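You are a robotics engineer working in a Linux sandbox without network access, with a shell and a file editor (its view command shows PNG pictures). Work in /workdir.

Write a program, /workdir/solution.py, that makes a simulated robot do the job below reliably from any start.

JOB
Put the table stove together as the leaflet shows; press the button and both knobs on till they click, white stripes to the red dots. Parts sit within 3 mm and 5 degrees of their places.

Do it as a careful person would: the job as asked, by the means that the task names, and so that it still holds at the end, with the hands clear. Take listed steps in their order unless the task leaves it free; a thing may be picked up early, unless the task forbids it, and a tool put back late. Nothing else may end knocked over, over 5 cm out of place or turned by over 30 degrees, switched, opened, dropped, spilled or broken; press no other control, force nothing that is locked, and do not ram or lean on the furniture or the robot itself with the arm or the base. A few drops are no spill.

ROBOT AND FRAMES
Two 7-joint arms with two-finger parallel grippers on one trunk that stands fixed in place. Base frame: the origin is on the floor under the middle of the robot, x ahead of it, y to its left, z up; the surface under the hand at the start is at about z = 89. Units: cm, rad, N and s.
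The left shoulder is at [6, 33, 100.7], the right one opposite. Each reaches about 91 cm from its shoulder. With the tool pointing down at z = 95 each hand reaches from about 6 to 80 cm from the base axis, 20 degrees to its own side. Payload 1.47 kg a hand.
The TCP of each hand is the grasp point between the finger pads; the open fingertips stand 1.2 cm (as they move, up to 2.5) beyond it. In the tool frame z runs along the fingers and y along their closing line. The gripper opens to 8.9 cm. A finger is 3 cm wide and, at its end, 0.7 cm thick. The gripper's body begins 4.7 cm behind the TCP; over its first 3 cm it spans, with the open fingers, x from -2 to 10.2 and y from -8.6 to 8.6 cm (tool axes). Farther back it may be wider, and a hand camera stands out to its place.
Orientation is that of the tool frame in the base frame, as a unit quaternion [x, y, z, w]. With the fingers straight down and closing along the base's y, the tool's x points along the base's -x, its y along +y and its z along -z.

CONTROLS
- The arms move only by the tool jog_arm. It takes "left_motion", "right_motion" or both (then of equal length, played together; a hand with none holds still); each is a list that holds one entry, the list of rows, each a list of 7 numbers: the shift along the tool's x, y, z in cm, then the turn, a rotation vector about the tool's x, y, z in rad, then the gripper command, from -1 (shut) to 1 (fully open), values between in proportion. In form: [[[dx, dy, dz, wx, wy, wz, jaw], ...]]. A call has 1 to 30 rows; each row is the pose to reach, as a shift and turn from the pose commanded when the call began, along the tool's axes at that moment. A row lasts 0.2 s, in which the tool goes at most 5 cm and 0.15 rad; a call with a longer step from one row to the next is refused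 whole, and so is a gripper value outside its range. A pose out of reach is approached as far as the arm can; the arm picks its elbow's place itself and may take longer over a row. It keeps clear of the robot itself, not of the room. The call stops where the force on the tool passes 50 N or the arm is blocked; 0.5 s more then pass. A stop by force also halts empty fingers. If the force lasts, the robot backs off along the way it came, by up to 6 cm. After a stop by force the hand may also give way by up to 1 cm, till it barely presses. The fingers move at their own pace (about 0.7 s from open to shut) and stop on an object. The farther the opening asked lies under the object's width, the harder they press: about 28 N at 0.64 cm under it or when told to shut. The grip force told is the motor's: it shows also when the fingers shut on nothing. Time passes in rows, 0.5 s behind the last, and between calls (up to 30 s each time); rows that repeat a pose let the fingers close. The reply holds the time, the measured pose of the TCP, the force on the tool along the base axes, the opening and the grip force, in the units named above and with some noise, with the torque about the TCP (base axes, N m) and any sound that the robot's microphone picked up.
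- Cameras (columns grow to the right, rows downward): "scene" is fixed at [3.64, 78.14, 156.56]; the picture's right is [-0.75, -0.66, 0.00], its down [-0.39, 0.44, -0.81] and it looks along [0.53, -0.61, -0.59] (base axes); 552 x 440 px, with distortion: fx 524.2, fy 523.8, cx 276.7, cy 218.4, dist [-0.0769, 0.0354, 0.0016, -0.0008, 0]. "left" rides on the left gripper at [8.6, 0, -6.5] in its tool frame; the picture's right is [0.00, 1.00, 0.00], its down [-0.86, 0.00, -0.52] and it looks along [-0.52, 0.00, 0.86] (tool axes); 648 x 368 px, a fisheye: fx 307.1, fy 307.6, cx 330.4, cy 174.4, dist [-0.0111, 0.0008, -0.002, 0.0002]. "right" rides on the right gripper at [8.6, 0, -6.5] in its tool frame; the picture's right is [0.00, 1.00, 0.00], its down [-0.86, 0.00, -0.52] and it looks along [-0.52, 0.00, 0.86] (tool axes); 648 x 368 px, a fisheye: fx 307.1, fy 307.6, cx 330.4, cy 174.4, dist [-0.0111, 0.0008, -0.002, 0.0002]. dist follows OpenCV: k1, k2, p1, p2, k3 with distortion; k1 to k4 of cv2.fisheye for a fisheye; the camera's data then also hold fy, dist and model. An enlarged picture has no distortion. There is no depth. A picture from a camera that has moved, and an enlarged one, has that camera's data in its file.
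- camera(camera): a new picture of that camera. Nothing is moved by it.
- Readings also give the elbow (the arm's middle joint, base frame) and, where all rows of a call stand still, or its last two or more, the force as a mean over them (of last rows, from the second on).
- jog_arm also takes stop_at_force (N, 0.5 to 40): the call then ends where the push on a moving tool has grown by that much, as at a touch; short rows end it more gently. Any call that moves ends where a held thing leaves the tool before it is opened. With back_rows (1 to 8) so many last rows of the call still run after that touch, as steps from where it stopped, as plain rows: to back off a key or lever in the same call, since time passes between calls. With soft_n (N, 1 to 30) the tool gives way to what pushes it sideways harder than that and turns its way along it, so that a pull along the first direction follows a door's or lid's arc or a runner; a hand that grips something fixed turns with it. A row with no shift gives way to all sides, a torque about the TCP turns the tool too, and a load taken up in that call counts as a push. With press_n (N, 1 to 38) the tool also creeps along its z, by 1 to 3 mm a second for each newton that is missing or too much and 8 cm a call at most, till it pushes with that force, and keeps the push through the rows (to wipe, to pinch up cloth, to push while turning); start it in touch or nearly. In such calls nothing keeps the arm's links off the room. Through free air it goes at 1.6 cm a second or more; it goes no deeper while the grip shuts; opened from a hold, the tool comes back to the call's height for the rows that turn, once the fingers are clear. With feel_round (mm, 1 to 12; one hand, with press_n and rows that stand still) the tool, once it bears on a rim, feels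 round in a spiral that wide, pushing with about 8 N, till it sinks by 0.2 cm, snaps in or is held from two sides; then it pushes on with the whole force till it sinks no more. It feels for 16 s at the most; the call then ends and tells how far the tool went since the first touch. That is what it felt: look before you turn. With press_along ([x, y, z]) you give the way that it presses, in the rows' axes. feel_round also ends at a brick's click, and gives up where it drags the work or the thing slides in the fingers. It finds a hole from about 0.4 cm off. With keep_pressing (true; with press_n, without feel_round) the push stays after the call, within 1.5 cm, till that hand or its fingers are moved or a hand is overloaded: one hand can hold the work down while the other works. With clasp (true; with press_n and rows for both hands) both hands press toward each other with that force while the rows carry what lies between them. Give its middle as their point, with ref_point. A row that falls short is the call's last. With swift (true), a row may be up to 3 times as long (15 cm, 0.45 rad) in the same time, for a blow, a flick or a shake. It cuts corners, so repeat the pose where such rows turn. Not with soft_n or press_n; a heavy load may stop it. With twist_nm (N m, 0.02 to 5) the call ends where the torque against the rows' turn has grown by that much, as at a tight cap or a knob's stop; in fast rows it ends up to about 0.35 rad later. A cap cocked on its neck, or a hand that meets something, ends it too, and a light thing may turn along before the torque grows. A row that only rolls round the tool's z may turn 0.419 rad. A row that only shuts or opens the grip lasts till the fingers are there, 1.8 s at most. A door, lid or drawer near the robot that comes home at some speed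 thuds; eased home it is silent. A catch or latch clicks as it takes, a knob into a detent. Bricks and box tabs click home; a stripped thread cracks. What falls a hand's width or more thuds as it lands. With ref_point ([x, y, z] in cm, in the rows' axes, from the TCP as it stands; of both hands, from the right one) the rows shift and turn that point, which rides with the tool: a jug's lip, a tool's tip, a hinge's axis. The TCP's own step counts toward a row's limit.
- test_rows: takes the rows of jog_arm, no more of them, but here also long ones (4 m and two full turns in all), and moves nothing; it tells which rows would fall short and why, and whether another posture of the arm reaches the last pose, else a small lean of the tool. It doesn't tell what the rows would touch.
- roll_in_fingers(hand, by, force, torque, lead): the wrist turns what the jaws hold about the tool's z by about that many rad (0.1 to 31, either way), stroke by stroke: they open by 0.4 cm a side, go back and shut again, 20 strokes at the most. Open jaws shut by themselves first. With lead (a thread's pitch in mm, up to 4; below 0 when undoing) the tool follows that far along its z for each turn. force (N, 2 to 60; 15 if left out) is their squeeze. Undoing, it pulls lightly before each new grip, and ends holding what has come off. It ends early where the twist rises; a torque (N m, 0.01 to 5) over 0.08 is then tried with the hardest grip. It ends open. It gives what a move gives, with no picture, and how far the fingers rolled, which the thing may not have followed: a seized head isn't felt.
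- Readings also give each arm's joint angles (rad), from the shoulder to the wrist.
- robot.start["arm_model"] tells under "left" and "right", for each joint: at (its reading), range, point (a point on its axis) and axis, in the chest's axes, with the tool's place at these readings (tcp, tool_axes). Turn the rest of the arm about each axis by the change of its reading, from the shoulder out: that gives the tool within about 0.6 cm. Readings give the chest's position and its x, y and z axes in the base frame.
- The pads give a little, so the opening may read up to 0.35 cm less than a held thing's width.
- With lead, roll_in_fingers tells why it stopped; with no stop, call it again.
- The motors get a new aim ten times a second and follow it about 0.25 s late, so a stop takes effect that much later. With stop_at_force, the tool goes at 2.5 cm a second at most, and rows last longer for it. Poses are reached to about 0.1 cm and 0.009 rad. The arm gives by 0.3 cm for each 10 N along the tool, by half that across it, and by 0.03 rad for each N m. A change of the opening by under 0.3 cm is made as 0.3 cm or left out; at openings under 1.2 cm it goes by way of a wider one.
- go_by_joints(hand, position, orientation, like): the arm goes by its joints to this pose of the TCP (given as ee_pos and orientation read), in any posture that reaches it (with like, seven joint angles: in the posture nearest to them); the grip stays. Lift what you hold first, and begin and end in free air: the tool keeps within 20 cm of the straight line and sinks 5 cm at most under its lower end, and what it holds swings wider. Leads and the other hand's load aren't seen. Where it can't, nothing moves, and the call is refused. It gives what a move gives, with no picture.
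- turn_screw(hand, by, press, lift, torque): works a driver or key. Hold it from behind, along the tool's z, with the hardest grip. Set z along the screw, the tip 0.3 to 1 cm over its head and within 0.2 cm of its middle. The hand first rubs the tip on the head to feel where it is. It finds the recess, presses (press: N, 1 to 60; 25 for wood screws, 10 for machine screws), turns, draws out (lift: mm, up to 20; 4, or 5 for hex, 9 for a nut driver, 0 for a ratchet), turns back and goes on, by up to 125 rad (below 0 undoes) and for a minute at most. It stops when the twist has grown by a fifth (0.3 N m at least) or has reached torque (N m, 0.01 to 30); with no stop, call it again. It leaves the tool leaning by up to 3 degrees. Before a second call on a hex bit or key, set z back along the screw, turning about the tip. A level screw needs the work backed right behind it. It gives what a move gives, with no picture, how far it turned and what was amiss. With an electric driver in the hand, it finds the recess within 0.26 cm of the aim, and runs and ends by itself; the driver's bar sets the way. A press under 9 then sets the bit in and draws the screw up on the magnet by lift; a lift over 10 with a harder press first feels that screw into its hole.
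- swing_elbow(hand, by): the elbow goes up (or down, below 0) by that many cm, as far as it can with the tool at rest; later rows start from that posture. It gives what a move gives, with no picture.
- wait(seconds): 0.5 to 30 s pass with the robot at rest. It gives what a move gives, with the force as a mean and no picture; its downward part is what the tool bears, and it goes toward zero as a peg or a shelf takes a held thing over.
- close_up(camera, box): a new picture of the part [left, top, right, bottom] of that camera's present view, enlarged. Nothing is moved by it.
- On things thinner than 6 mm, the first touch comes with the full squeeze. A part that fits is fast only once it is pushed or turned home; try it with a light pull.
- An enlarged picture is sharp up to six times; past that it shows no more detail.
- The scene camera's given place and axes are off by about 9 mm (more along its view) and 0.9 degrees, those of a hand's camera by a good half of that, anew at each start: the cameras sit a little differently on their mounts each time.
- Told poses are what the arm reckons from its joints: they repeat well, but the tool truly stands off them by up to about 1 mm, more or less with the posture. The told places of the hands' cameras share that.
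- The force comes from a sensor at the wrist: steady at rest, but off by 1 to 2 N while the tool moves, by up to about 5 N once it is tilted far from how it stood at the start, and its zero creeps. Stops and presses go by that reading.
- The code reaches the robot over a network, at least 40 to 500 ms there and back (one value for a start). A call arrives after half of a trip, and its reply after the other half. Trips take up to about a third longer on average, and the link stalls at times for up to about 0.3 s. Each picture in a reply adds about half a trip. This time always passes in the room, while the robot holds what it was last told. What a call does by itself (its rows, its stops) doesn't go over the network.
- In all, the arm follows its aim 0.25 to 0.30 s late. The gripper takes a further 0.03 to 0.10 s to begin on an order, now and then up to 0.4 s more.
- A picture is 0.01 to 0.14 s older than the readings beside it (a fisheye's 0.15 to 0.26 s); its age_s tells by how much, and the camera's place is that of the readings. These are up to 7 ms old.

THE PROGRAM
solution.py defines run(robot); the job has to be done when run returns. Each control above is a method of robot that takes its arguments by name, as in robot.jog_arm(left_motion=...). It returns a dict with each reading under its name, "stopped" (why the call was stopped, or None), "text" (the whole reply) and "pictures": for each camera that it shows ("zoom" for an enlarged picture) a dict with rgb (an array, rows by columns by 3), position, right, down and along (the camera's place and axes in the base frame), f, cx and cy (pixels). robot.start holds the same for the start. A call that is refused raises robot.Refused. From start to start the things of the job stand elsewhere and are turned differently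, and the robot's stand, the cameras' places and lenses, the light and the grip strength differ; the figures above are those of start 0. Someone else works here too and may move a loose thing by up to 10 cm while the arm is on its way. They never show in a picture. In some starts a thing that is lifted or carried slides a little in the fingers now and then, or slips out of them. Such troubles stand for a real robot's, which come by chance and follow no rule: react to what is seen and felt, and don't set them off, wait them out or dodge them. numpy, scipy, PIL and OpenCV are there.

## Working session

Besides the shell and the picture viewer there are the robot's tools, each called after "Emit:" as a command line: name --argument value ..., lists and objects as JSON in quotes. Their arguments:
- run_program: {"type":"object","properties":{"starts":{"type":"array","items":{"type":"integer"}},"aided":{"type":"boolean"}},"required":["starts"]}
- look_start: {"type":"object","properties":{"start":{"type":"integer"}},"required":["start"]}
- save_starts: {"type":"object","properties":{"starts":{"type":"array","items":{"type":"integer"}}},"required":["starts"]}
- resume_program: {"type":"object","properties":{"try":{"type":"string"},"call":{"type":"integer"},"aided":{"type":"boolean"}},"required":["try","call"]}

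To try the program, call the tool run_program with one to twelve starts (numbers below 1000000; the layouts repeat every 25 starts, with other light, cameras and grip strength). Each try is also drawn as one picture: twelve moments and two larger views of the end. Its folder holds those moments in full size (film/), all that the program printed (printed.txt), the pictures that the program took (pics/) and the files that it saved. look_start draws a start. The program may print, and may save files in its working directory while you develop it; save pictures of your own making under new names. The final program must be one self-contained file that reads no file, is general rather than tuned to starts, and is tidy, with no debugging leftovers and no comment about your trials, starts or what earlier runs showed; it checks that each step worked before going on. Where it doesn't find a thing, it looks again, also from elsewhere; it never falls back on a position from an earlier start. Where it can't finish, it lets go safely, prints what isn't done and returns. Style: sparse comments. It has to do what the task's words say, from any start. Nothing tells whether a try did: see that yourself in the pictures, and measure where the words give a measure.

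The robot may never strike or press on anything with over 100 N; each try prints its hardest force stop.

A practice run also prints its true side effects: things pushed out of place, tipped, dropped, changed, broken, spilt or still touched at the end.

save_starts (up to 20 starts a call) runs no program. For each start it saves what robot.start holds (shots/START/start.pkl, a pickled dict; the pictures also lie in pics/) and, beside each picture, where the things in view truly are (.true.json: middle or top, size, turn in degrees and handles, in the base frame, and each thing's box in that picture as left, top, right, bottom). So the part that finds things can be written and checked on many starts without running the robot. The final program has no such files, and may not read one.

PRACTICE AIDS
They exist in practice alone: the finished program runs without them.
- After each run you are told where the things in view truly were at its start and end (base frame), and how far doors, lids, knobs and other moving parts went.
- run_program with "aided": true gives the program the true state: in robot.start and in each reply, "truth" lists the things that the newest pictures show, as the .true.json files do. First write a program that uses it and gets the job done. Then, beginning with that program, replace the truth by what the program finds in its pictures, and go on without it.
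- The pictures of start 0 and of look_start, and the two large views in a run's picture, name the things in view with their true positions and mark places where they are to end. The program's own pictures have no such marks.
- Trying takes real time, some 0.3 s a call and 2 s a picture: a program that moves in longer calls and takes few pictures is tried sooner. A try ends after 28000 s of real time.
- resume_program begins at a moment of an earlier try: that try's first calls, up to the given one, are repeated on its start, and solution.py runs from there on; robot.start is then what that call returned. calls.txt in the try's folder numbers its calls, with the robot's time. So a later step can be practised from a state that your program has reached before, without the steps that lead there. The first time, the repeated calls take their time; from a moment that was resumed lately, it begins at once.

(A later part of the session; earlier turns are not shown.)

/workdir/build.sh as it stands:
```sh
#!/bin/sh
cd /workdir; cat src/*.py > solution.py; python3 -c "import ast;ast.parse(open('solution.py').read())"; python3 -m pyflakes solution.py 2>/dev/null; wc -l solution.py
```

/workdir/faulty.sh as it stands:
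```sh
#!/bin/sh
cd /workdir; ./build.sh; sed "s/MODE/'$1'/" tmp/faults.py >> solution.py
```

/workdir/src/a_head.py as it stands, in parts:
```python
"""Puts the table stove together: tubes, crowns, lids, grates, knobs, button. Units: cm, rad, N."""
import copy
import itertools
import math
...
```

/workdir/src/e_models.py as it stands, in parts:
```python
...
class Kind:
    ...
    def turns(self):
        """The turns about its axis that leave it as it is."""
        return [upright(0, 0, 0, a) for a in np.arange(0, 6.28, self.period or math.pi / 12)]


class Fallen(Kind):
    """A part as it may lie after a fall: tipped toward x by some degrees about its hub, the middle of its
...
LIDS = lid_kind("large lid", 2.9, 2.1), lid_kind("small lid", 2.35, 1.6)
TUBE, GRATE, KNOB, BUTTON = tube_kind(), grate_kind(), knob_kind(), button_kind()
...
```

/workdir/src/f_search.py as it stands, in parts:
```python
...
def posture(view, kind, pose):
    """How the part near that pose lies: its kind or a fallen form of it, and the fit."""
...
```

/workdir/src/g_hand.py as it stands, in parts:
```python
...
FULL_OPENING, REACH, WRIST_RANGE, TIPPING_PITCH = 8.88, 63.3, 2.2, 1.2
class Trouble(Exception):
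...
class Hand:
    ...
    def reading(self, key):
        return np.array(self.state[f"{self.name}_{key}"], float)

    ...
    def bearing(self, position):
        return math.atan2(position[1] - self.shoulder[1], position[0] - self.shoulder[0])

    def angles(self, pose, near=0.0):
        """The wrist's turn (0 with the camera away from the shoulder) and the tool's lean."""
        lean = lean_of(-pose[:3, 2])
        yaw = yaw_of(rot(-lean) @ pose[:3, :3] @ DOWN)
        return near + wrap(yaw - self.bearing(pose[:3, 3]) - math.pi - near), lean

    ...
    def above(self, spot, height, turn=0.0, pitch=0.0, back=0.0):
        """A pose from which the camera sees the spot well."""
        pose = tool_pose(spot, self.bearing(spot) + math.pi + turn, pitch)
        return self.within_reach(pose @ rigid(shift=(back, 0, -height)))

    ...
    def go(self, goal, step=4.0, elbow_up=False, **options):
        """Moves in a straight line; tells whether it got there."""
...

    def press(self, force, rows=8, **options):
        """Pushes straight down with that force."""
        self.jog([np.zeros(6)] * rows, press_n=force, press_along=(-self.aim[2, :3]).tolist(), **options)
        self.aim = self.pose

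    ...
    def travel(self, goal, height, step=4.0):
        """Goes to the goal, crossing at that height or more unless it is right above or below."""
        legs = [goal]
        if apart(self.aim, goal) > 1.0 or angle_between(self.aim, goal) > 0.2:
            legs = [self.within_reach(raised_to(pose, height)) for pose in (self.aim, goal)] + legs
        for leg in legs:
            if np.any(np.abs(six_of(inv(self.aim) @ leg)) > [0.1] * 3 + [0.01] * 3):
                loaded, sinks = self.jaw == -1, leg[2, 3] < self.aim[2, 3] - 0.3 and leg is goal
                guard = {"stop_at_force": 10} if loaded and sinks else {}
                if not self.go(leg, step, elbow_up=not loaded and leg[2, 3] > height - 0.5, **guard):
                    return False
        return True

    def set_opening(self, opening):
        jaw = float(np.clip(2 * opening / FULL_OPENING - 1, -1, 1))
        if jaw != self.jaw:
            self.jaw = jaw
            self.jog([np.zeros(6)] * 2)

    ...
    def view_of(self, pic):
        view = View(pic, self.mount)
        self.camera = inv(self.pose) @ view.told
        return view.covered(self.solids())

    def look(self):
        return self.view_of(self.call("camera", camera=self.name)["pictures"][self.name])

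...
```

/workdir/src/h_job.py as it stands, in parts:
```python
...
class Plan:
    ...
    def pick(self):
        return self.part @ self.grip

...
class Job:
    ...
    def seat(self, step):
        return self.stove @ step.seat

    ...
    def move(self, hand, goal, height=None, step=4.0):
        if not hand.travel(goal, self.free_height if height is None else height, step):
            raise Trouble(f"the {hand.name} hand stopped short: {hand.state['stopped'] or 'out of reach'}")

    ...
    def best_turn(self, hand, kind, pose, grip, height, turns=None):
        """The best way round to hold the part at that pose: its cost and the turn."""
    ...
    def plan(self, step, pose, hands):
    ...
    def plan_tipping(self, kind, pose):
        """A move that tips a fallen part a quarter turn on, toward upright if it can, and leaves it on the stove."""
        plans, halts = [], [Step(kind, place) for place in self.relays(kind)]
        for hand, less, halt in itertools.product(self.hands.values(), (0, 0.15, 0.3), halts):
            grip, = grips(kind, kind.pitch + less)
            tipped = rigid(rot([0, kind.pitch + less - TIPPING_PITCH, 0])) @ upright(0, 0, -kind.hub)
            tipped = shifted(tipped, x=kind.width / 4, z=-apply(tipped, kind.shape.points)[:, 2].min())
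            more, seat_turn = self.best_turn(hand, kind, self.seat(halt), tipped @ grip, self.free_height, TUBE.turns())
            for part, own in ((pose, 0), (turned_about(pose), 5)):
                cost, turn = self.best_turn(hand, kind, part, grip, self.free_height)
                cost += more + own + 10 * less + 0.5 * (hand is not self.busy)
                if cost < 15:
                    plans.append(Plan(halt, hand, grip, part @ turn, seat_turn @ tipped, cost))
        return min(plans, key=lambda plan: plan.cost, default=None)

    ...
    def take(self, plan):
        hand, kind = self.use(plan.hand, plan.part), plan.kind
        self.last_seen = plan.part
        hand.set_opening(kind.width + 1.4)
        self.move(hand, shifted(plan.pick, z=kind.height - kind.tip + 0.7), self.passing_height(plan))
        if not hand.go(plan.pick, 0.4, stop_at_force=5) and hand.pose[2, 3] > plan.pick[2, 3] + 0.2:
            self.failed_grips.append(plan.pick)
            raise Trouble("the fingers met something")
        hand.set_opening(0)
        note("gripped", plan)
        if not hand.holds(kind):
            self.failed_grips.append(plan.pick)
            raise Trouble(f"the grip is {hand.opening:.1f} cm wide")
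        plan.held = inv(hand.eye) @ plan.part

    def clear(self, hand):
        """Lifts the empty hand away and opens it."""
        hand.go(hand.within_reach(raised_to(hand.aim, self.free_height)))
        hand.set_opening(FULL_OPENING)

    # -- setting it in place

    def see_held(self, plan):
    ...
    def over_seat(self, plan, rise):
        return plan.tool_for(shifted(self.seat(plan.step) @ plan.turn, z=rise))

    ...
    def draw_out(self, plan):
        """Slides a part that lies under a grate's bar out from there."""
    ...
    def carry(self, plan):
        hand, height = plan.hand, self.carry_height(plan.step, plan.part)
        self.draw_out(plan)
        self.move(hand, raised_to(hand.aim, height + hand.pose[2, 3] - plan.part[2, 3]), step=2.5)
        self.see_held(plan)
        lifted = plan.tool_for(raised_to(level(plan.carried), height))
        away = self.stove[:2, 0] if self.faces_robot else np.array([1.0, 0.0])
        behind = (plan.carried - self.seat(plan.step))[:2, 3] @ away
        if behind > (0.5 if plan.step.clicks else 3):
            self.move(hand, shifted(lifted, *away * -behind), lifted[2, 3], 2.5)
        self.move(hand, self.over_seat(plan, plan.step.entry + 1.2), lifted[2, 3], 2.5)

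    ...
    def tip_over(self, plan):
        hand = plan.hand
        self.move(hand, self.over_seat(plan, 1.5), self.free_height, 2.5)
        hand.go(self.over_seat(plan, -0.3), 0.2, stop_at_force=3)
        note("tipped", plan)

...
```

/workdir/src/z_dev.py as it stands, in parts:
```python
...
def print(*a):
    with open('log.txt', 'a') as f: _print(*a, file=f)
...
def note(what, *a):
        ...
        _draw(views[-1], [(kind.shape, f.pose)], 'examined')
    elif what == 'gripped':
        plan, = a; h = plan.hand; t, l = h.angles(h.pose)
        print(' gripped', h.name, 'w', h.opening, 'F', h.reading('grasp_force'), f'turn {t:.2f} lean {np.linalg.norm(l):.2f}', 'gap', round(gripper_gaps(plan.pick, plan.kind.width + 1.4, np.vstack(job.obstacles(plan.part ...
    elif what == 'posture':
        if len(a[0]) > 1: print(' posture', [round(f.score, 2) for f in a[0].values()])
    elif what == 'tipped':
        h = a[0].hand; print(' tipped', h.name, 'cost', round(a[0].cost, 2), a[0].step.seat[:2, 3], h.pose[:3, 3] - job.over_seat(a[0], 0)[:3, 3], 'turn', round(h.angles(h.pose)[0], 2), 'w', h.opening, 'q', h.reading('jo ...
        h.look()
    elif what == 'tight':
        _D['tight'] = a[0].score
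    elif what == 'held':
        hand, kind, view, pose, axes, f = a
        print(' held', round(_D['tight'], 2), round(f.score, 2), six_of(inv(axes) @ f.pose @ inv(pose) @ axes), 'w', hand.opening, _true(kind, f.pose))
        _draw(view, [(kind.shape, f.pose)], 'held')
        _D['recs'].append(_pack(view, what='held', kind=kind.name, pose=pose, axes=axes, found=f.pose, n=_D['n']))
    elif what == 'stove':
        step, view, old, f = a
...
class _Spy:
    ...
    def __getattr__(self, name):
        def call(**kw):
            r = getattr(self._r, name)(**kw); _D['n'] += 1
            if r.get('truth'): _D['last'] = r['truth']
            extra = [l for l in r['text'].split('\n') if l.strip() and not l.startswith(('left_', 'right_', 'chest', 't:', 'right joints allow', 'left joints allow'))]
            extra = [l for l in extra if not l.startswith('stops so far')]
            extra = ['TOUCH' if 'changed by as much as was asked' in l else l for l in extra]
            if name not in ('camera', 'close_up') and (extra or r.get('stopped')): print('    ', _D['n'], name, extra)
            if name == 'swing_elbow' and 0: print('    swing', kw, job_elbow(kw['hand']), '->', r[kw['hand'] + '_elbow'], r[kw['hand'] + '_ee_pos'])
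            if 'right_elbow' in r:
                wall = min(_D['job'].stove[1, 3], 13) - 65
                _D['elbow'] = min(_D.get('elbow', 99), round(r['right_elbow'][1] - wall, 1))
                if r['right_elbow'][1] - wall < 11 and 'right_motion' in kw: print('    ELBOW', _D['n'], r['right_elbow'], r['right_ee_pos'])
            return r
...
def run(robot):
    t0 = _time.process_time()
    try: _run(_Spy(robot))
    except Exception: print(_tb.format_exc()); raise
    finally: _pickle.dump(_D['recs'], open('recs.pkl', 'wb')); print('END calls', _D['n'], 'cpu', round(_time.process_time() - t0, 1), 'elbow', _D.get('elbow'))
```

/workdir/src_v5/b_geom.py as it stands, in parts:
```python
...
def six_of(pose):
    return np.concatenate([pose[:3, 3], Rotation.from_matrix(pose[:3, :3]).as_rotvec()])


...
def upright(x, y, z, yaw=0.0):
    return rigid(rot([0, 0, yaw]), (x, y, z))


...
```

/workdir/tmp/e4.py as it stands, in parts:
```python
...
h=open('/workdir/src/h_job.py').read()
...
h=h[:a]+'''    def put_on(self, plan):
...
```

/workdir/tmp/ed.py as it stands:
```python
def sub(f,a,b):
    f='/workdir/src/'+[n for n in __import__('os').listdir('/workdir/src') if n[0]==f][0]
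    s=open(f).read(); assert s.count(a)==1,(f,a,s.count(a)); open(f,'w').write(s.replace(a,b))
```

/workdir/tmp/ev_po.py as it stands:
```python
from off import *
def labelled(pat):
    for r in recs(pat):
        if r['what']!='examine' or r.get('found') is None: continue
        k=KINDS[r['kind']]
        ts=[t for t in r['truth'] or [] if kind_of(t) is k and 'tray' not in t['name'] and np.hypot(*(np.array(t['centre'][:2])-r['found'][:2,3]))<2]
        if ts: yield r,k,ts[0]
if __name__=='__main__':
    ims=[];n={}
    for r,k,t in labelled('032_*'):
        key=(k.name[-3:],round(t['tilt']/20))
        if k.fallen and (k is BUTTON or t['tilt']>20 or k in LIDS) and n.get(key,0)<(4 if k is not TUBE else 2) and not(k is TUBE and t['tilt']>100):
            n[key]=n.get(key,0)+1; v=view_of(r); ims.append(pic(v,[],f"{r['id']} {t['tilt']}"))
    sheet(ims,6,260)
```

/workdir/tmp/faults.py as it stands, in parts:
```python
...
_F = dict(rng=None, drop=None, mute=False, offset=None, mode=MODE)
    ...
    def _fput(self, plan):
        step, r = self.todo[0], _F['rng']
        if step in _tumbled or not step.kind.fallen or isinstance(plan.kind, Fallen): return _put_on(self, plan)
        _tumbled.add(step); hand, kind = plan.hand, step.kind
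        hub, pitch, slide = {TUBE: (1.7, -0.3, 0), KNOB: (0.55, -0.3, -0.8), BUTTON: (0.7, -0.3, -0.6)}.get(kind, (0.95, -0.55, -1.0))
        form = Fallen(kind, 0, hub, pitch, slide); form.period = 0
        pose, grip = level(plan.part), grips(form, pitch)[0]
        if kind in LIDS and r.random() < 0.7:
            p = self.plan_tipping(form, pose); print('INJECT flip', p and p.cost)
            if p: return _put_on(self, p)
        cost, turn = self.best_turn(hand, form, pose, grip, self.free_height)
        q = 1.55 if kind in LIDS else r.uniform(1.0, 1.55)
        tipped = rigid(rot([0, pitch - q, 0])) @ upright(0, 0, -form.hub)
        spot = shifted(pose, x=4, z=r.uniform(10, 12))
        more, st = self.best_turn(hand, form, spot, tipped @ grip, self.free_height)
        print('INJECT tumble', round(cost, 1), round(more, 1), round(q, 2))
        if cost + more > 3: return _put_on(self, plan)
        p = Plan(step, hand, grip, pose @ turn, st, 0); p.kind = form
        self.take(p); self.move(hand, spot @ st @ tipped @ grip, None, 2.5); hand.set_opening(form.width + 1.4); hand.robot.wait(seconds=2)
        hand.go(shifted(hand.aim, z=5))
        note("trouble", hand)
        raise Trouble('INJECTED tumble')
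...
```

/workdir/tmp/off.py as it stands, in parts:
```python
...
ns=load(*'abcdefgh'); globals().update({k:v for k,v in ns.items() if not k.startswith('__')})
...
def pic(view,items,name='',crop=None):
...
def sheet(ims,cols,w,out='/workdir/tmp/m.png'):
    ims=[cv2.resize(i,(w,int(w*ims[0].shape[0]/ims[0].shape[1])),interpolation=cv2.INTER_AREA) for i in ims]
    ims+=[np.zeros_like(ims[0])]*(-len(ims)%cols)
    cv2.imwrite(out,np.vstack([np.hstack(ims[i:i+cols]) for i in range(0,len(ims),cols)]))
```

View /workdir/tmp/m.png

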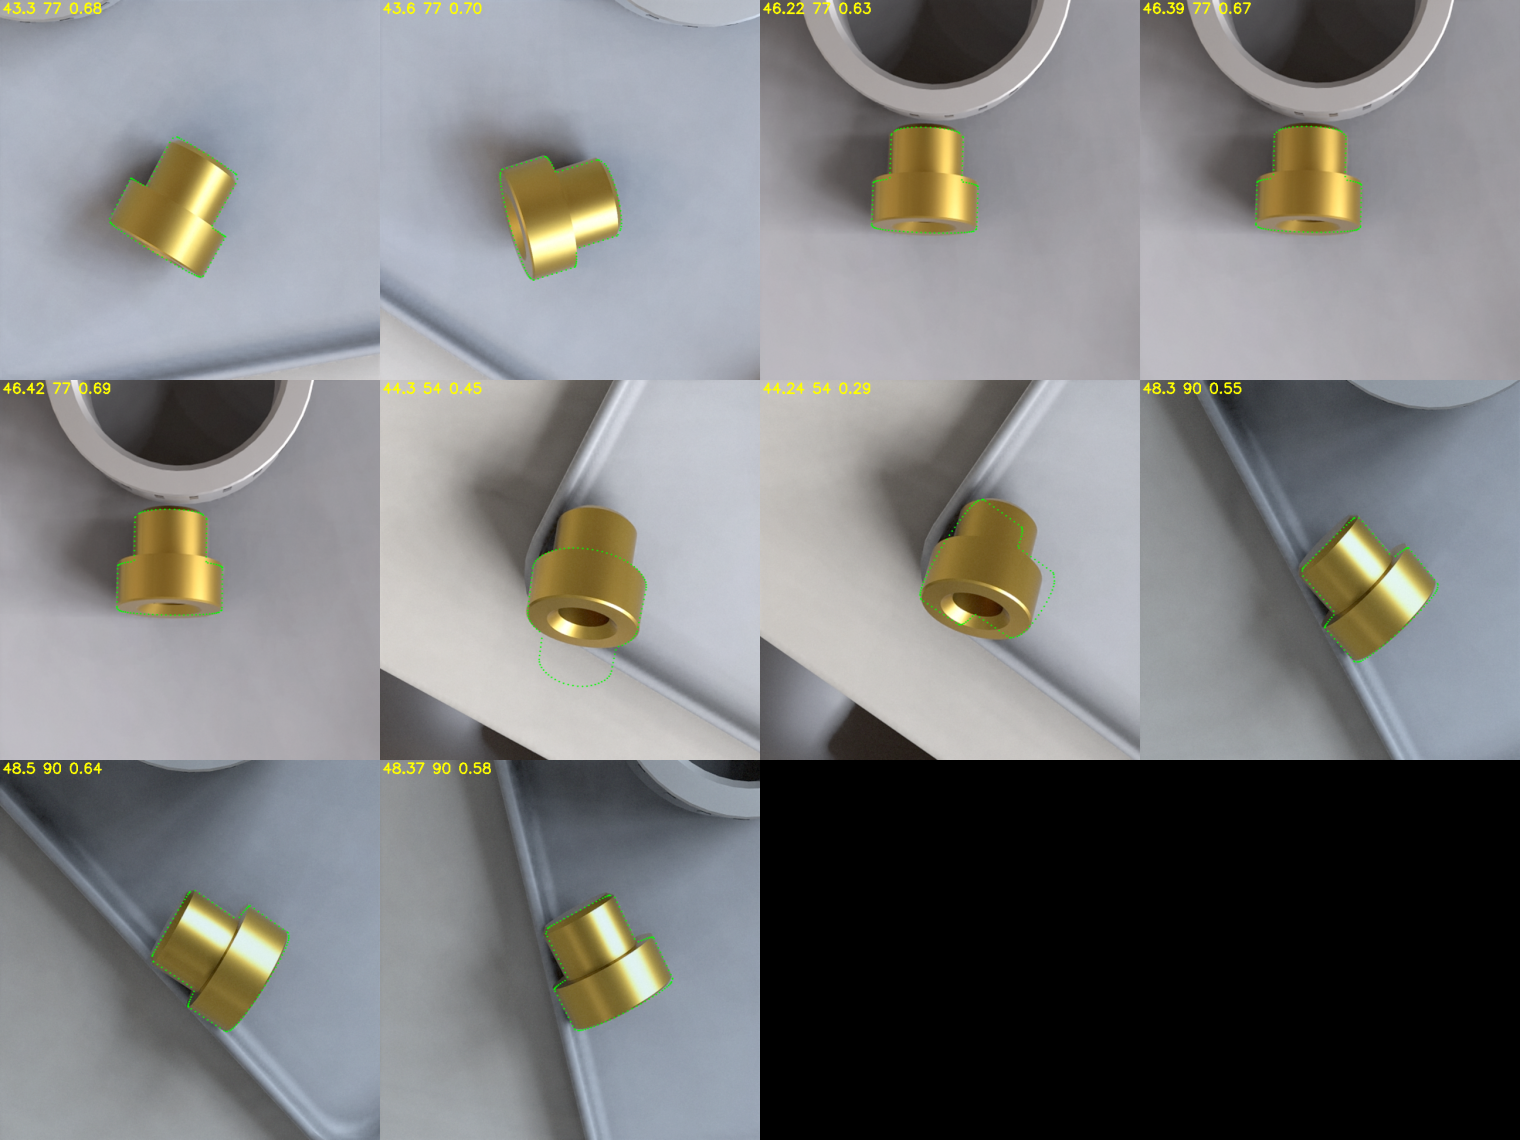

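```bash
cd /workdir/tmp && cat > p2.py <<'E'
from ed import sub
sub('h', """            more, seat_turn = self.best_turn(hand, kind, self.seat(halt), tipped @ grip, self.free_height, TUBE.turns())
""", """            # A hand that lies across the arm keeps the wrist bent, and so free to turn every way.
            across = [turn for turn in TUBE.turns()
                      if 0.7 < -hand.side * hand.angles(self.seat(halt) @ turn @ tipped @ grip)[0] < 1.7]
            more, seat_turn = self.best_turn(hand, kind, self.seat(halt), tipped @ grip, self.free_height, across)
""")
sub('h', """        self.move(hand, self.over_seat(plan, 1.5), self.free_height, 2.5)
""", """        self.draw_out(plan)
        self.move(hand, self.over_seat(plan, 1.5), self.free_height, 2.5)
""")
sub('h', """        if not hand.go(plan.pick, 0.4, stop_at_force=5) and hand.pose[2, 3] > plan.pick[2, 3] + 0.2:
""", """        spare = max(0.2, kind.hub - 0.35) if isinstance(kind, Fallen) else 0.2
        if not hand.go(plan.pick, 0.4, stop_at_force=5) and hand.pose[2, 3] > plan.pick[2, 3] + spare:
""")
sub('g', """                if not self.go(leg, step, elbow_up=not loaded and leg[2, 3] > height - 0.5, **guard):
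""", """                elbow_up = leg[2, 3] > height - 0.5 and (not loaded or leg[2, 2] > -0.5)
                if not self.go(leg, step, elbow_up, **guard):
""")
sub('g', """    def press(self, force""", """    def unwind(self):
        \"\"\"Goes by the joints back to the plain posture if they have wound far from it; only in free air.\"\"\"
        pose = self.pose
        plain = [-self.side * self.bearing(pose[:3, 3]), 0, 0, 1.8, 0, 1.8, self.side * self.angles(pose)[0]]
        if np.abs(self.reading("joint angles") - plain)[::2].max() > 2.0:
            note("unwind", self.name, self.reading("joint angles"), pose[:3, 3])
            goal = self.above(pose[:3, 3], 10)
            with contextlib.suppress(Trouble):
                self.state = self.call("go_by_joints", hand=self.name, position=goal[:3, 3].tolist(),
                                       orientation=Rotation.from_matrix(goal[:3, :3]).as_quat().tolist(),
                                       like=plain[:6] + [0])
            note("unwound", self.reading("joint angles"), self.reading("elbow"))
            self.aim = self.pose

    def press(self, force""")
sub('a', "import copy\n", "import contextlib\nimport copy\n")
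sub('h', """        hand.set_opening(FULL_OPENING)

    # -- setting""", """        hand.set_opening(FULL_OPENING)
        hand.unwind()

    # -- setting""")
sub('z', """            if 'right_elbow' in r:
""", """            for h in (_D['job'].hands.values() if 'right_elbow' in r else ()):
                q = np.array(r[h.name + '_joint angles']); w = np.abs(q[:5:2] - [-h.side * h.bearing(r[h.name + '_ee_pos']), 0, 0])
                _D['wind'] = np.maximum(_D.get('wind', 0), w); _D['j6'] = min(_D.get('j6', 9), q[5])
                if w.max() > 1.7 and h.name + '_motion' in kw: print('    WIND', _D['n'], h.name, q, r[h.name + '_ee_pos'])
            if 'right_elbow' in r:
""")
sub('z', "'elbow', _D.get('elbow'))", "'elbow', _D.get('elbow'), 'wind', _D.get('wind'), 'j6', _D.get('j6'))")
sub('z', "        h.look()\n", "")
s=open('faults.py').read()
s=s.replace("""        if kind in LIDS and r.random() < 0.7:""","""        if r.random() < (0.6 if kind in LIDS else 0.3):""")
s=s.replace("""            if p: return _put_on(self, p)
""","""            if p: _put_on(self, p); raise Trouble('INJECTED flip')
""")
s+='''
if 'quick' in _F['mode']:
    _lookouts, _steps = Job.lookouts, leaflet_steps
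    Job.lookouts = lambda self, step: _lookouts(self, step)[:2] if self.last_seen is not None else _lookouts(self, step)[:2] + _lookouts(self, step)[6:8]
    def leaflet_steps(): return [s for s in _steps() if s.kind is not GRATE]
'''
open('faults.py','w').write(s)
E
python3 p2.py && cd .. && ./faulty.sh 'tumble quick'
```

```text
1516 solution.py
```

Emit:
run_program --starts '[44,48]' --aided true

```text
start 44: the program ran to its end; ended at 1470 s after 758 calls; force stops 0; side effects: none; picture: runs/034_start44/film.png
truly, at the start (base frame, cm): table stove middle [63.0, 13.7, 92.6], turned -83.0 degrees; brass mixing tube middle [46.1, 52.7, 90.5], turned -90.0 degrees; large burner crown middle [53.6, 51.9, 90.9], turned -90.0 degrees; large burner lid middle [59.9, 41.4, 90.1], turned 61.0 degrees; stove grate middle [75.1, 49.0, 91.8], turned -93.0 degrees; brass mixing tube middle [49.1, -12.9, 90.5], turned -15.0 degrees; small burner crown middle [55.8, -12.7, 90.9], turned -66.0 degrees; small burner lid middle [54.5, -23.8, 90.1], turned -90.0 degrees; stove grate middle [75.3, -22.9, 91.8], turned -89.0 degrees; stove knob middle [46.1, 41.7, 90.6], turned -90.0 degrees; stove knob middle [47.0, -24.5, 90.6], turned -90.0 degrees; igniter button middle [47.0, -18.7, 90.1], turned -90.0 degrees; white stove parts tray middle [60.5, -19.0, 89.5], turned -90.0 degrees
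truly, at the end (base frame, cm): table stove middle [63.0, 13.7, 92.6], turned -83.0 degrees; large burner crown middle [64.2, 23.7, 96.5], turned 156.0 degrees; large burner lid middle [64.2, 23.7, 98.1], turned -41.0 degrees; stove grate middle [75.1, 49.0, 91.8], turned -93.0 degrees; brass mixing tube middle [52.1, -14.2, 90.5], turned 144.0 degrees; small burner crown middle [66.4, 4.2, 96.5], turned -89.0 degrees; small burner lid middle [66.4, 4.1, 98.1], turned -17.0 degrees; stove grate middle [76.4, -22.3, 91.8], turned -92.0 degrees; stove knob middle [52.4, 17.9, 96.2], turned -83.0 degrees; stove knob middle [50.4, -23.6, 91.1], turned -135.0 degrees; igniter button middle [67.6, -24.9, 90.1], turned 110.0 degrees; grey stove parts tray middle [59.6, 47.1, 89.5], turned -90.0 degrees; white stove parts tray middle [60.6, -18.5, 89.5], turned -89.0 degrees

start 48: the program ran to its end; ended at 1250 s after 612 calls; force stops 0; side effects: none; picture: runs/034_start48/film.png
truly, at the start (base frame, cm): table stove middle [57.1, 0.2, 92.6], turned -93.0 degrees; brass mixing tube middle [48.4, 39.0, 90.5], turned -92.0 degrees; large burner crown middle [55.9, 38.0, 90.9], turned -92.0 degrees; large burner lid middle [58.0, 29.7, 90.1], turned -35.0 degrees; stove grate middle [75.3, 36.2, 91.8], turned -64.0 degrees; brass mixing tube middle [47.3, -26.9, 90.5], turned -17.0 degrees; small burner crown middle [54.9, -28.3, 90.9], turned -9.0 degrees; small burner lid middle [54.7, -39.6, 90.1], turned -89.0 degrees; stove grate middle [76.3, -37.0, 91.8], turned -36.0 degrees; stove knob middle [48.1, 28.0, 90.6], turned -92.0 degrees; stove knob middle [47.2, -40.5, 90.6], turned -89.0 degrees; igniter button middle [47.1,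 -34.7, 90.1], turned -89.0 degrees; grey stove parts tray middle [61.8, 33.1, 89.5], turned -92.0 degrees
truly, at the end (base frame, cm): table stove middle [57.1, 0.2, 92.6], turned -93.0 degrees; large burner crown middle [59.9, 9.9, 96.5], turned -124.0 degrees; large burner lid middle [59.9, 9.9, 98.1], turned -152.0 degrees; stove grate middle [75.3, 36.2, 91.8], turned -64.0 degrees; stove grate middle [76.1, -37.3, 91.8], turned -33.0 degrees; stove knob middle [47.3, 6.1, 96.2], turned -93.0 degrees; stove knob middle [46.7, -4.7, 96.2], turned -93.0 degrees; igniter button middle [47.7, 14.7, 95.8], turned -160.0 degrees; white stove parts tray middle [59.9, -35.2, 89.5], turned -89.0 degrees; grey stove parts tray middle [61.8, 33.1, 89.5], turned -92.0 degrees
```

```bash
cd /workdir; python3 tmp/tum.py runs/034* | cut -c1-1000; grep -h "tipped\|END\|unw" runs/034*/log.txt | cut -c1-220
```

```text
===== runs/034_start44

STEP tube left call 38 t 67.0: s p0:.93 p0:.96 [tilt 0 d0.0] <INJECT flip 0.2821544771936123> grip(l w2.37 t-0.19 l0.30) TIP(0.28 [0. 0.] -0.9 w 2.37 ) p1:.72 p1:.95 [tilt 77 d0.0] grip(l w2.21 t2.10 l0.01) TIP(0.44 [-10.5 0.] -0.82 w 2.21 ) p0:.95 p0:.97 [tilt 0 d0.1] grip(l w2.32 t-0.13 l0.00) check 0.8 tilt 0 
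STEP tube right call 108 t 198.8: s p0:.82 p0:.92 [tilt 0 d0.1] <INJECT tumble 2.1 0.6 1.42> grip(r w2.37 t-1.99 l0.30) {[52.0, -14.6, 90.5] 143.0 77} s s p1:.86 s s <ELBOW 156 [-3.62, -41.49, 127.6] [32.57, -17.42, 104.74]> p- <ELBOW 158 [-3.62, -41.49, 127.6] [32.6, -17.43, 104.74]> s p- s p1:.91 s <GAVE UP the tube on the stove's right could not be put on> <DOUBTFUL> 
STEP large lid left call 229 t 439.9: s p0:.83 p0:.89 [tilt 0 d0.1] <INJECT flip 0.9817045305065961> grip(l w5.8 t0.89 l0.56) TIP(0.98 [-10.5 0.] -0.8 w 5.8 ) p1:1.12 p1:.90 [tilt 180 d0.1] grip(l w5.8 t-0.93 l0.60) TIP(1.08 [-10.5 0.] -0.81 w 5.8 ) p0:.81 p0:.90 [tilt 0 d0.1] grip(l w5.68 t-0.16 l0.00) check 0.77 tilt 0 
STEP small lid right call 299 t 567.8: s p0:.88 p0:.84 [tilt 0 d0.0] <INJECT flip 1.2992302859246385> grip(r w4.65 t0.07 l0.55) TIP(1.3 [-10.5 0.] 0.94 w 4.65 ) p- s p0:.86 p0:.87 [tilt 3 d0.1] grip(l w4.65 t0.04 l0.05) check 0.69 tilt 0 
STEP knob left call 359 t 687.0: s p0:.87 p0:.93 [tilt 0 d0.0] <INJECT tumble 0.1 0.5 1.02> grip(l w3.4 t-0.22 l0.30) {[49.7, 42.5, 90.6] -175.0 129} s p1:.88 p1:.90 [tilt 129 d0.5] grip(l w3.4 t-0.12 l0.38) TIP(5.65 [-10.5 0.] -0.82 w 3.4 ) p1:.84 p1:.90 [tilt 129 d0.4] grip(l w3.36 t-0.81 l0.45) TIP(1.24 [-10.5 0.] -0.81 w 3.36 ) p0:.88 p0:.92 [tilt 0 d0.0] grip(l w1.2 t0.76 l0.00) check 0.91 tilt 0 
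STEP knob right call 461 t 896.7: s p0:.90 p0:.92 [tilt 0 d0.0] <INJECT tumble 0.1 0.6 1.19> grip(r w3.4 t-0.21 l0.30) {[50.2, -24.0, 91.1] -135.0 90} s p1:.41 (10 fruitless) p1:.51 p1:.51 s p1:.52 p1:.44 s p1:.48 p- s p1:.49 p1:.46 s p- s p1:.47 <GAVE UP the knob on the stove's right could not be put on> <DOUBTFUL> 
STEP button left call 592 t 1178.4: s p0:.91 p0:.93 [tilt 0 d0.1] <INJECT tumble 0.2 0.3 1.22> grip(r w1.77 t-0.07 l0.30) s p0:.81 p0:.65 [tilt 0 d0.1] <the fingers met something> s p0:.95 p0:.75 [tilt 0 d0.1] <the fingers met something> s p0:.95 p0:.71 [tilt 0 d0.1] <the fingers met something> s p0:.95 p0:.74 [tilt 0 d0.1] <the fingers met something> s p0:.94 p0:.72 [tilt 0 d0.1] <the right hand stopped short: out of reach> s p0:.95 p0:.77 [tilt 0 d0.1] <the right hand stopped short: out of reach> s p0:.89 p0:.84 [tilt 0 d0.1] <the right hand stopped short: out of reach> s p0:.89 p0:.86 [tilt 0 d0.0] <the right hand stopped short: out of reach> <GAVE UP the button on the stove's left could not be put on> <DOUBTFUL> <All parts are on.> <END calls 758 cpu 166.8 elbow 10.5 wind [1.239 1.299 1.597] j6 0.552>
===== runs/034_start48

STEP tube left call 37 t 70.2: s p0:.94 p0:.98 [tilt 0 d0.0] <INJECT flip 0.23017813041884164> grip(l w2.37 t0.12 l0.30) TIP(0.23 [0. 0.] -0.81 w 2.37 ) p1:.74 p1:.95 [tilt 77 d0.0] grip(r w2.21 t1.23 l0.01) TIP(0.32 [-10.5 0.] 0.87 w 2.21 ) p0:.93 p0:.96 [tilt 0 d0.1] grip(l w2.4 t0.12 l0.01) check 0.83 tilt 0 
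STEP tube right call 106 t 208.7: s s p0:.90 p0:.93 [tilt 0 d0.1] <INJECT flip 0.24785728014489983> grip(r w2.37 t-0.14 l0.30) TIP(0.25 [0. 0.] 0.72 w 2.37 ) p1:.66 p1:.95 [tilt 77 d0.0] grip(l w2.21 t-1.38 l0.01) TIP(0.35 [-10.5 0.] -0.72 w 2.21 ) p0:.96 p0:.96 [tilt 0 d0.0] grip(r w2.37 t0.13 l0.01) check 0.87 tilt 0 
STEP large lid left call 234 t 459.5: s p0:.81 p0:.88 [tilt 0 d0.1] <INJECT flip 0.8867702334281807> grip(l w5.7 t0.85 l0.55) TIP(0.89 [-10.5 0.] -0.72 w 5.7 ) p1:1.09 p1:.92 [tilt 180 d0.1] grip(l w5.79 t-0.93 l0.60) <WIND 278 left [ 0.178 -0.009 0.176 2.368 1.71 0.915 -2.292] [48.73, 1.51, 97.69]> TIP(0.88 [-10.5 0.] -0.7 w 5.79 ) <WIND 279 left [ 0.178 -0.009 0.176 2.368 1.712 0.913 -2.292] [48.73, 1.51, 97.69]> p0:.85 p0:.86 [tilt 0 d0.0] grip(l w5.79 t0.10 l0.00) check 0.81 tilt 0 
STEP small lid right call 302 t 593.3: s p0:.80 p0:.93 [tilt 0 d0.1] <INJECT flip 1.274560689865134> grip(r w4.64 t-0.36 l0.55) TIP(1.27 [-10.5 0.] 0.87 w 4.64 ) p- s p0:.85 p0:.87 [tilt 0 d0.0] grip(r w4.67 t0.06 l0.01) check 0.72 tilt 0 
STEP knob left call 362 t 716.4: s p0:.90 p0:.97 [tilt 0 d0.0] <INJECT tumble 0.2 1.0 1.42> grip(l w3.36 t0.35 l0.30) {[52.2, 29.9, 90.6] 147.0 129} s p1:.89 p1:.83 [tilt 129 d0.5] grip(l w3.39 t-0.50 l0.38) TIP(5.77 [-10.5 0.] -0.71 w 3.39 ) p1:.87 p1:.78 [tilt 129 d0.5] grip(r w3.39 t-1.99 l0.41) TIP(1.15 [-10.5 0.] 0.88 w 3.39 ) p0:.90 p0:.94 [tilt 0 d0.0] grip(l w1.22 t0.59 l0.00) p0:.85 p0:.93 [tilt 0 d0.1] grip(r w1.22 t1.21 l0.00) check 0.84 tilt 0 
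STEP knob right call 495 t 1011.0: s p0:.83 p0:.87 [tilt 0 d0.1] <INJECT tumble 0.1 10.8 1.54> grip(r w1.22 t0.20 l0.00) check 0.81 tilt 0 
STEP button left call 529 t 1075.3: s p0:.92 p0:.94 [tilt 0 d0.0] <INJECT flip 3.592971026341624> grip(r w1.79 t0.06 l0.30) TIP(3.59 [-12.4 -13.5] 1.63 w 1.79 ) p1:1.00 p1:.98 [tilt 86 d0.2] grip(r w1.79 t-1.54 l0.10) TIP(2.94 [-12.4 -13.5] 1.61 w 1.79 ) p0:.93 p0:.89 [tilt 0 d0.1] grip(l w1.76 t0.58 l0.00) check 0.88 tilt 0 <All parts are on.> <END calls 612 cpu 93.9 elbow 27.2 wind [0.985 1.119 1.712] j6 0.799>
 tipped left cost 0.28 [0. 0.] [-0.006 -0.003  1.231] turn -0.9 w 2.37 q [-0.089  0.309  0.122  1.951  1.482  1.009 -2.166] elbow [ 19.89  33.6  126.99]
 tipped left cost 0.44 [-10.5   0. ] [-0.013 -0.037  0.03 ] turn -0.82 w 2.21 q [ 0.218  0.01  -0.166  2.342  1.597  1.016 -2.288] elbow [ 11.6  32.7 129.9]
 tipped left cost 0.98 [-10.5   0. ] [ 0.021 -0.03   0.029] turn -0.8 w 5.8 q [ 0.01   0.017  0.056  2.332  1.597  0.998 -2.272] elbow [ 11.81  32.61 129.91]
 tipped left cost 1.08 [-10.5   0. ] [ 0.026 -0.03   0.078] turn -0.81 w 5.8 q [-0.086  0.017  0.138  2.337  1.59   1.012 -2.278] elbow [ 11.71  32.81 129.9 ]
 tipped right cost 1.3 [-10.5   0. ] [0.028 0.01  0.031] turn 0.94 w 4.65 q [ 0.436  0.483  0.033  1.728  1.445  1.075 -2.112] elbow [ 22.47 -25.08 124.2 ]
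 tipped left cost 5.65 [-10.5   0. ] [ 0.052 -0.047  0.391] turn -0.82 w 3.4 q [-0.684  0.03   0.745  2.332  1.581  0.997 -2.279] elbow [ 11.9   33.21 129.91]
 tipped left cost 1.24 [-10.5   0. ] [ 0.025 -0.029 -0.027] turn -0.81 w 3.36 q [-0.101  0.024  0.161  2.337  1.593  1.    -2.288] elbow [ 11.89  32.8  129.91]
END calls 758 cpu 166.8 elbow 10.5 wind [1.239 1.299 1.597] j6 0.552
 tipped left cost 0.23 [0. 0.] [ 0.005 -0.037  1.233] turn -0.81 w 2.37 q [ 0.258  0.281  0.033  1.988  1.576  0.948 -2.176] elbow [ 18.69  29.51 127.41]
 tipped right cost 0.32 [-10.5   0. ] [ 0.034  0.002 -0.048] turn 0.87 w 2.21 q [ 0.435  0.093 -0.122  2.248  1.548  1.07  -2.265] elbow [ 13.41 -30.3  129.39]
 tipped right cost 0.25 [0. 0.] [0.002 0.041 1.258] turn 0.72 w 2.37 q [ 0.195  0.241  0.152  2.042  1.67   0.813 -2.213] elbow [ 17.62 -29.9  127.9 ]
 tipped left cost 0.35 [-10.5   0. ] [ 0.062 -0.005 -0.047] turn -0.72 w 2.21 q [ 0.154 -0.005  0.201  2.36   1.696  0.915 -2.283] elbow [ 10.79  31.2  130.01]
 tipped left cost 0.89 [-10.5   0. ] [ 0.044 -0.036 -0.018] turn -0.72 w 5.7 q [ 0.094  0.003  0.269  2.347  1.686  0.908 -2.279] elbow [ 11.01  31.11 130.01]
 tipped left cost 0.88 [-10.5   0. ] [ 0.055 -0.056  0.016] turn -0.7 w 5.79 q [ 0.178 -0.009  0.176  2.368  1.71   0.915 -2.292] elbow [ 10.7   31.2  130.01]
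 tipped right cost 1.27 [-10.5   0. ] [0.063 0.055 0.062] turn 0.87 w 4.64 q [-0.031  0.103  0.36   2.251  1.522  1.025 -2.274] elbow [ 14.01 -31.39 129.3 ]
 tipped left cost 5.77 [-10.5   0. ] [ 0.021 -0.038  0.414] turn -0.71 w 3.39 q [-0.326 -0.009  0.684  2.358  1.696  0.909 -2.278] elbow [ 10.7  31.1 130. ]
 tipped right cost 1.15 [-10.5   0. ] [ 0.053  0.004 -0.031] turn 0.88 w 3.39 q [-0.101  0.11   0.436  2.246  1.511  1.016 -2.265] elbow [ 14.1  -31.61 129.3 ]
 tipped right cost 3.59 [-12.4 -13.5] [-0.01  -0.031  1.01 ] turn 1.63 w 1.79 q [-0.131  0.34   0.086  1.901  0.927  1.7   -2.377] elbow [ 20.7  -34.51 126.62]
 tipped right cost 2.94 [-12.4 -13.5] [ 0.048  0.03  -0.023] turn 1.61 w 1.79 q [-0.347  0.347  0.351  1.925  0.887  1.628 -2.339] elbow [ 20.4  -36.29 126.61]
END calls 612 cpu 93.9 elbow 27.2 wind [0.985 1.119 1.712] j6 0.799
```

```bash
cd /workdir && awk '/STEP tube on the stove.s right/,/STEP large crown/' runs/034_start44/log.txt | cut -c1-200 | head -50; awk '/STEP button/,/END/' runs/034_start44/log.txt | grep -v "^       " | cut -c1-260 | head -60; ls runs/034_start44 | tr '\n' ' ' | cut -c1-3000
```

```text
STEP tube on the stove's right call 108 t 198.8
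 survey 0.71(49.0,-12.8,89.3)
 posture [0.82, 0.18, 0.36]
 examine 0.82 [ 49.11 -12.96  89.29]
 posture [0.92, 0.25, 0.37]
 examine 0.92 [ 49.08 -12.97  89.31]
 examined 0.98 [ 49.103 -12.956  89.351   0.      0.      0.   ] TRUE d=[-0.003  0.056  0.049] yaw 75.0 tilt 0
INJECT tumble 2.1 0.6 1.42
 gripped right w 2.37 F 27.8 turn -1.99 lean 0.30 gap 0.8
TROUBLE at call 137 [ 51.78 -12.21 105.37] w 3.84
       brass mixing tube [64.2, 23.7, 96.1] 38.0 0
       brass mixing tube [52.0, -14.6, 90.5] 143.0 77
       brass mixing tube [64.2, 23.7, 96.1] 38.0 0
       brass mixing tube [52.0, -14.6, 90.5] 143.0 77
tube on the stove's right: INJECTED tumble
 survey 0.60(79.4,-17.4,89.3) 0.52(52.0,-14.5,89.3)
 survey 0.55(52.1,-14.8,89.3) 0.67(51.9,-14.9,89.3) 0.50(51.5,-14.1,89.3)
 posture [0.28, 0.86, 0.23]
 examine 0.86 [ 51.37 -14.25  89.15]
 survey 0.55(52.0,-14.5,89.3) 0.60(52.2,-14.5,89.3) 0.57(52.0,-15.2,89.4)
 survey 0.51(35.7,-20.9,89.3) 0.72(35.9,-20.5,89.3) 0.56(51.9,-14.6,89.3) 0.53(79.6,-17.4,89.3) 0.48(51.9,-14.3,89.3)
    ELBOW 156 [-3.62, -41.49, 127.6] [32.57, -17.42, 104.74]
 posture [0.0, 0.05, 0.08]
 examine 0.08 [ 35.98 -20.62  89.29]
    ELBOW 158 [-3.62, -41.49, 127.6] [32.6, -17.43, 104.74]
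 survey 0.47(36.0,-20.9,89.3) 0.59(35.7,-20.8,89.3) 0.48(51.9,-14.9,89.3) 0.48(51.8,-14.4,89.3)
 posture [0.0, 0.01, 0.02]
 examine 0.02 [ 35.67 -20.78  89.31]
 survey 0.52(52.2,-14.5,89.3)
 posture [0.25, 0.91, 0.25]
 examine 0.91 [ 51.4  -14.25  89.16]
 survey 0.50(52.1,-14.9,89.3) 0.65(52.0,-14.9,89.3)
GAVE UP the tube on the stove's right could not be put on
DOUBTFUL
STEP large crown on the stove's left call 172 t 331.3
STEP button on the stove's left call 592 t 1178.4
 survey 0.69(46.9,-18.6,89.3) 0.62(51.5,-13.9,89.3) 0.62(52.1,-14.5,89.3)
 posture [0.91, 0.3, 0.39]
 examine 0.91 [ 47.   -18.75  89.37]
 posture [0.93, 0.33, 0.43]
 examine 0.93 [ 47.01 -18.76  89.39]
 examined 0.94 [ 47.001 -18.759  89.365   0.      0.      0.   ] TRUE d=[-0.001  0.059 -0.015] yaw 0.0 tilt 0
INJECT tumble 0.2 0.3 1.22
 gripped right w 1.77 F 27.6 turn -0.07 lean 0.30 gap 3.19
     613 jog_arm ['heard: thud']
TROUBLE at call 615 [ 52.62 -20.46 105.16] w 3.2
button on the stove's left: INJECTED tumble
 survey 0.53(67.6,-25.6,89.3) 0.68(67.3,-25.7,89.3) 0.67(51.7,-14.3,89.3) 0.50(51.9,-14.2,89.3) 0.47(67.4,-25.5,89.3)
 posture [0.81, 0.5, 0.38]
 examine 0.81 [ 67.41 -25.63  89.37]
 posture [0.65, 0.43, 0.4]
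 examine 0.65 [ 67.4  -25.63  89.36]
 examined 0.78 [ 67.404 -25.628  89.357   0.      0.      0.   ] TRUE d=[-0.004  0.128 -0.007] yaw 200.0 tilt 0
     633 jog_arm ['TOUCH']
TROUBLE at call 633 [ 67.   -25.63  94.23] w 3.24
button on the stove's left: the fingers met something
 survey 0.53(52.0,-14.3,89.3) 0.53(67.5,-25.3,89.3) 0.47(51.2,-13.6,89.3) 0.89(67.5,-25.5,89.3) 0.80(51.3,-13.9,89.3) 0.56(52.0,-14.5,89.3) 0.53(52.0,-14.4,89.3) 0.53(67.5,-25.4,89.3)
 posture [0.95, 0.4, 0.54]
 examine 0.95 [ 67.41 -25.45  89.33]
 posture [0.75, 0.48, 0.31]
 examine 0.75 [ 67.41 -25.46  89.37]
 examined 0.86 [ 67.415 -25.453  89.394   0.      0.      0.   ] TRUE d=[-0.015  0.053 -0.044] yaw 200.0 tilt 0
     652 jog_arm ['TOUCH']
TROUBLE at call 652 [ 67.31 -25.84  94.77] w 3.15
button on the stove's left: the fingers met something
 survey 0.63(67.5,-25.4,89.3) 0.60(51.2,-13.5,89.3) 0.60(51.9,-14.2,89.3) 0.89(67.4,-25.5,89.3) 0.80(51.2,-13.8,89.3) 0.71(52.2,-14.5,89.3) 0.60(52.1,-14.5,89.3) 0.58(67.5,-25.4,89.3) 0.53(51.3,-13.7,89.3)
 posture [0.95, 0.41, 0.4]
 examine 0.95 [ 67.4  -25.42  89.37]
 posture [0.71, 0.47, 0.32]
 examine 0.71 [ 67.45 -25.44  89.37]
 examined 0.84 [ 67.409 -25.413  89.265   0.      0.      0.   ] TRUE d=[-0.009  0.113  0.085] yaw 200.0 tilt 0
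     670 jog_arm ['TOUCH']
TROUBLE at call 670 [ 67.29 -25.18  94.94] w 3.13
button on the stove's left: the fingers met something
 survey 0.73(52.1,-14.2,89.3) 0.60(51.3,-13.4,89.3) 0.58(67.6,-25.1,89.3) 0.83(67.5,-25.2,89.3) 0.80(51.4,-13.6,89.3) 0.73(52.1,-14.2,89.3) 0.73(52.1,-14.2,89.3) 0.53(51.3,-13.5,89.3) 0.53(67.6,-25.2,89.3)
 posture [0.95, 0.27, 0.39]
 examine 0.95 [ 67.48 -25.18  89.36]
 posture [0.74, 0.3, 0.37]
 examine 0.74 [ 67.49 -25.19  89.39]
 examined 0.86 [ 67.486 -25.187  89.379   0.      0.      0.   ] TRUE d=[ 0.014  0.087 -0.029] yaw 200.0 tilt 0
     688 jog_arm ['TOUCH']
TROUBLE at call 688 [ 67.1  -25.36  94.53] w 3.24
button on the stove's left: the fingers met something
 survey 0.68(67.6,-25.1,89.3) 0.60(51.3,-13.4,89.3) 0.94(67.6,-25.3,89.3) 0.87(51.3,-13.6,89.3) 0.60(52.3,-14.4,89.3) 0.60(51.2,-13.5,89.3) 0.58(67.6,-25.2,89.3) 0.53(52.1,-14.4,89.3)
 posture [0.94, 0.3, 0.41]
 examine 0.94 [ 67.47 -25.22  89.34]
 posture [0.72, 0.33, 0.3]
 examine 0.72 [ 67.49 -25.18  89.39]
 examined 0.85 [ 67.485 -25.197  89.406   0.      0.      0.   ] TRUE d=[ 0.015  0.097 -0.056] yaw 200.0 tilt 0
TROUBLE at call 705 [ 67.29 -24.94  96.  ] w 3.15
button on the stove's left: the right hand stopped short: out of reach
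 survey 0.58(67.7,-25.2,89.3) 0.53(51.3,-13.3,89.3) 0.89(67.6,-25.3,89.3) 0.80(51.3,-13.5,89.3) 0.53(52.0,-14.2,89.3) 0.58(67.4,-25.1,89.3) 0.56(52.1,-14.2,89.3) 0.53(51.4,-13.5,89.3)
 posture [0.95, 0.25, 0.4]
 examine 0.95 [ 67.54 -25.14  89.36]
 posture [0.77, 0.46, 0.34]
calls.txt dev_042_survey.jpg dev_049_examined.jpg dev_074_examined.jpg dev_094_examined.jpg dev_099_held.jpg dev_101_held.jpg dev_108_check.jpg dev_114_survey.jpg dev_121_examined.jpg dev_144_survey.jpg dev_146_survey.jpg dev_153_survey.jpg dev_155_survey.jpg dev_157_examine.jpg dev_160_survey.jpg dev_162_examine.jpg dev_165_survey.jpg dev_172_survey.jpg dev_176_survey.jpg dev_185_examined.jpg dev_190_held.jpg dev_193_held.jpg dev_201_check.jpg dev_206_survey.jpg dev_214_examined.jpg dev_219_held.jpg dev_222_held.jpg dev_229_check.jpg dev_233_survey.jpg dev_239_examined.jpg dev_267_examined.jpg dev_285_examined.jpg dev_290_held.jpg dev_292_held.jpg dev_299_check.jpg dev_304_survey.jpg dev_311_examined.jpg dev_331_examine.jpg dev_336_survey.jpg dev_344_examined.jpg dev_349_held.jpg dev_352_held.jpg dev_359_check.jpg dev_363_survey.jpg dev_370_examined.jpg dev_388_survey.jpg dev_396_examined.jpg dev_417_examined.jpg dev_440_examined.jpg dev_445_held.jpg dev_449_held.jpg dev_461_check.jpg dev_466_survey.jpg dev_473_examined.jpg dev_493_survey.jpg dev_495_examine.jpg dev_498_survey.jpg dev_502_examine.jpg dev_507_survey.jpg dev_510_examine.jpg dev_514_survey.jpg dev_518_examine.jpg dev_522_survey.jpg dev_525_examine.jpg dev_529_survey.jpg dev_531_survey.jpg dev_534_examine.jpg dev_539_examine.jpg dev_543_survey.jpg dev_546_examine.jpg dev_552_examine.jpg dev_556_survey.jpg dev_559_examine.jpg dev_564_examine.jpg dev_568_survey.jpg dev_570_examine.jpg dev_574_examine.jpg dev_579_survey.jpg dev_583_examine.jpg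 dev_588_survey.jpg dev_591_examine.jpg dev_595_survey.jpg dev_602_examined.jpg dev_624_survey.jpg dev_631_examined.jpg dev_642_survey.jpg dev_650_examined.jpg dev_662_survey.jpg dev_668_examined.jpg dev_678_survey.jpg dev_686_examined.jpg dev_698_survey.jpg dev_704_examined.jpg dev_713_survey.jpg dev_719_examined.jpg dev_728_survey.jpg dev_734_examined.jpg dev_743_survey.jpg dev_749_examined.jpg film film.png log.txt pics printed.txt recs.pkl solution.py 
```

```bash
cd /workdir/tmp && cat > p3.py <<'E'
from ed import sub
sub('e', "[Fallen(kind, 128, 0.55, -0.4, 0.0), Fallen(kind, 180, 0.55, 0.0, 0.0)]", "[Fallen(kind, degrees, 0.55, pitch, 0.0) for degrees, pitch in ((90, -0.2), (128, -0.4), (180, 0.0))]")
sub('h', "                if cost < 15:\n", "                if cost < math.inf:\n")
sub('g', """                loaded, sinks = self.jaw == -1, leg[2, 3] < self.aim[2, 3] - 0.3 and leg is goal
                guard = {"stop_at_force": 10} if loaded and sinks else {}
                elbow_up = leg[2, 3] > height - 0.5 and (not loaded or leg[2, 2] > -0.5)
""", """                guard = {"stop_at_force": 10} if leg is goal and leg[2, 3] < self.aim[2, 3] - 0.3 else {}
                elbow_up = leg[2, 3] > height - 0.5 and (self.jaw > -1 or leg[2, 2] > -0.5)
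""")
E
python3 p3.py; cat > tb2.py <<'E'
from ev_po import *
ims=[]
for r,k,t in labelled('034*'):
    if k is KNOB and 60<t['tilt']<110 and len(ims)<8:
        v=view_of(r); got={}; ns['note']=lambda w,f=None,*a: got.update(f) if w=='posture' else None
        form,f=posture(v,k,upright(*t['centre'][:2],95 if t['centre'][2]>93 else 89.3))
        print(r['id'],t['centre'],t['tilt'],[round(x.score,2) for x in got.values()],six_of(f.pose).round(2))
        ims.append(pic(v,[(form.shape,f.pose)],f"{r['id']} {t['tilt']} {f.score:.2f}"))
sheet(ims,4,380)
E
python3 tb2.py
```

```text
44.61 [50.2, -24.0, 91.1] 90 [0.25, 0.57, 0.3, 0.27] [ 50.67 -24.55  89.22  -0.01   0.01   2.35]
44.63 [50.2, -24.0, 91.1] 90 [0.25, 0.53, 0.27, 0.22] [ 50.68 -24.54  89.2   -0.     0.     2.35]
```

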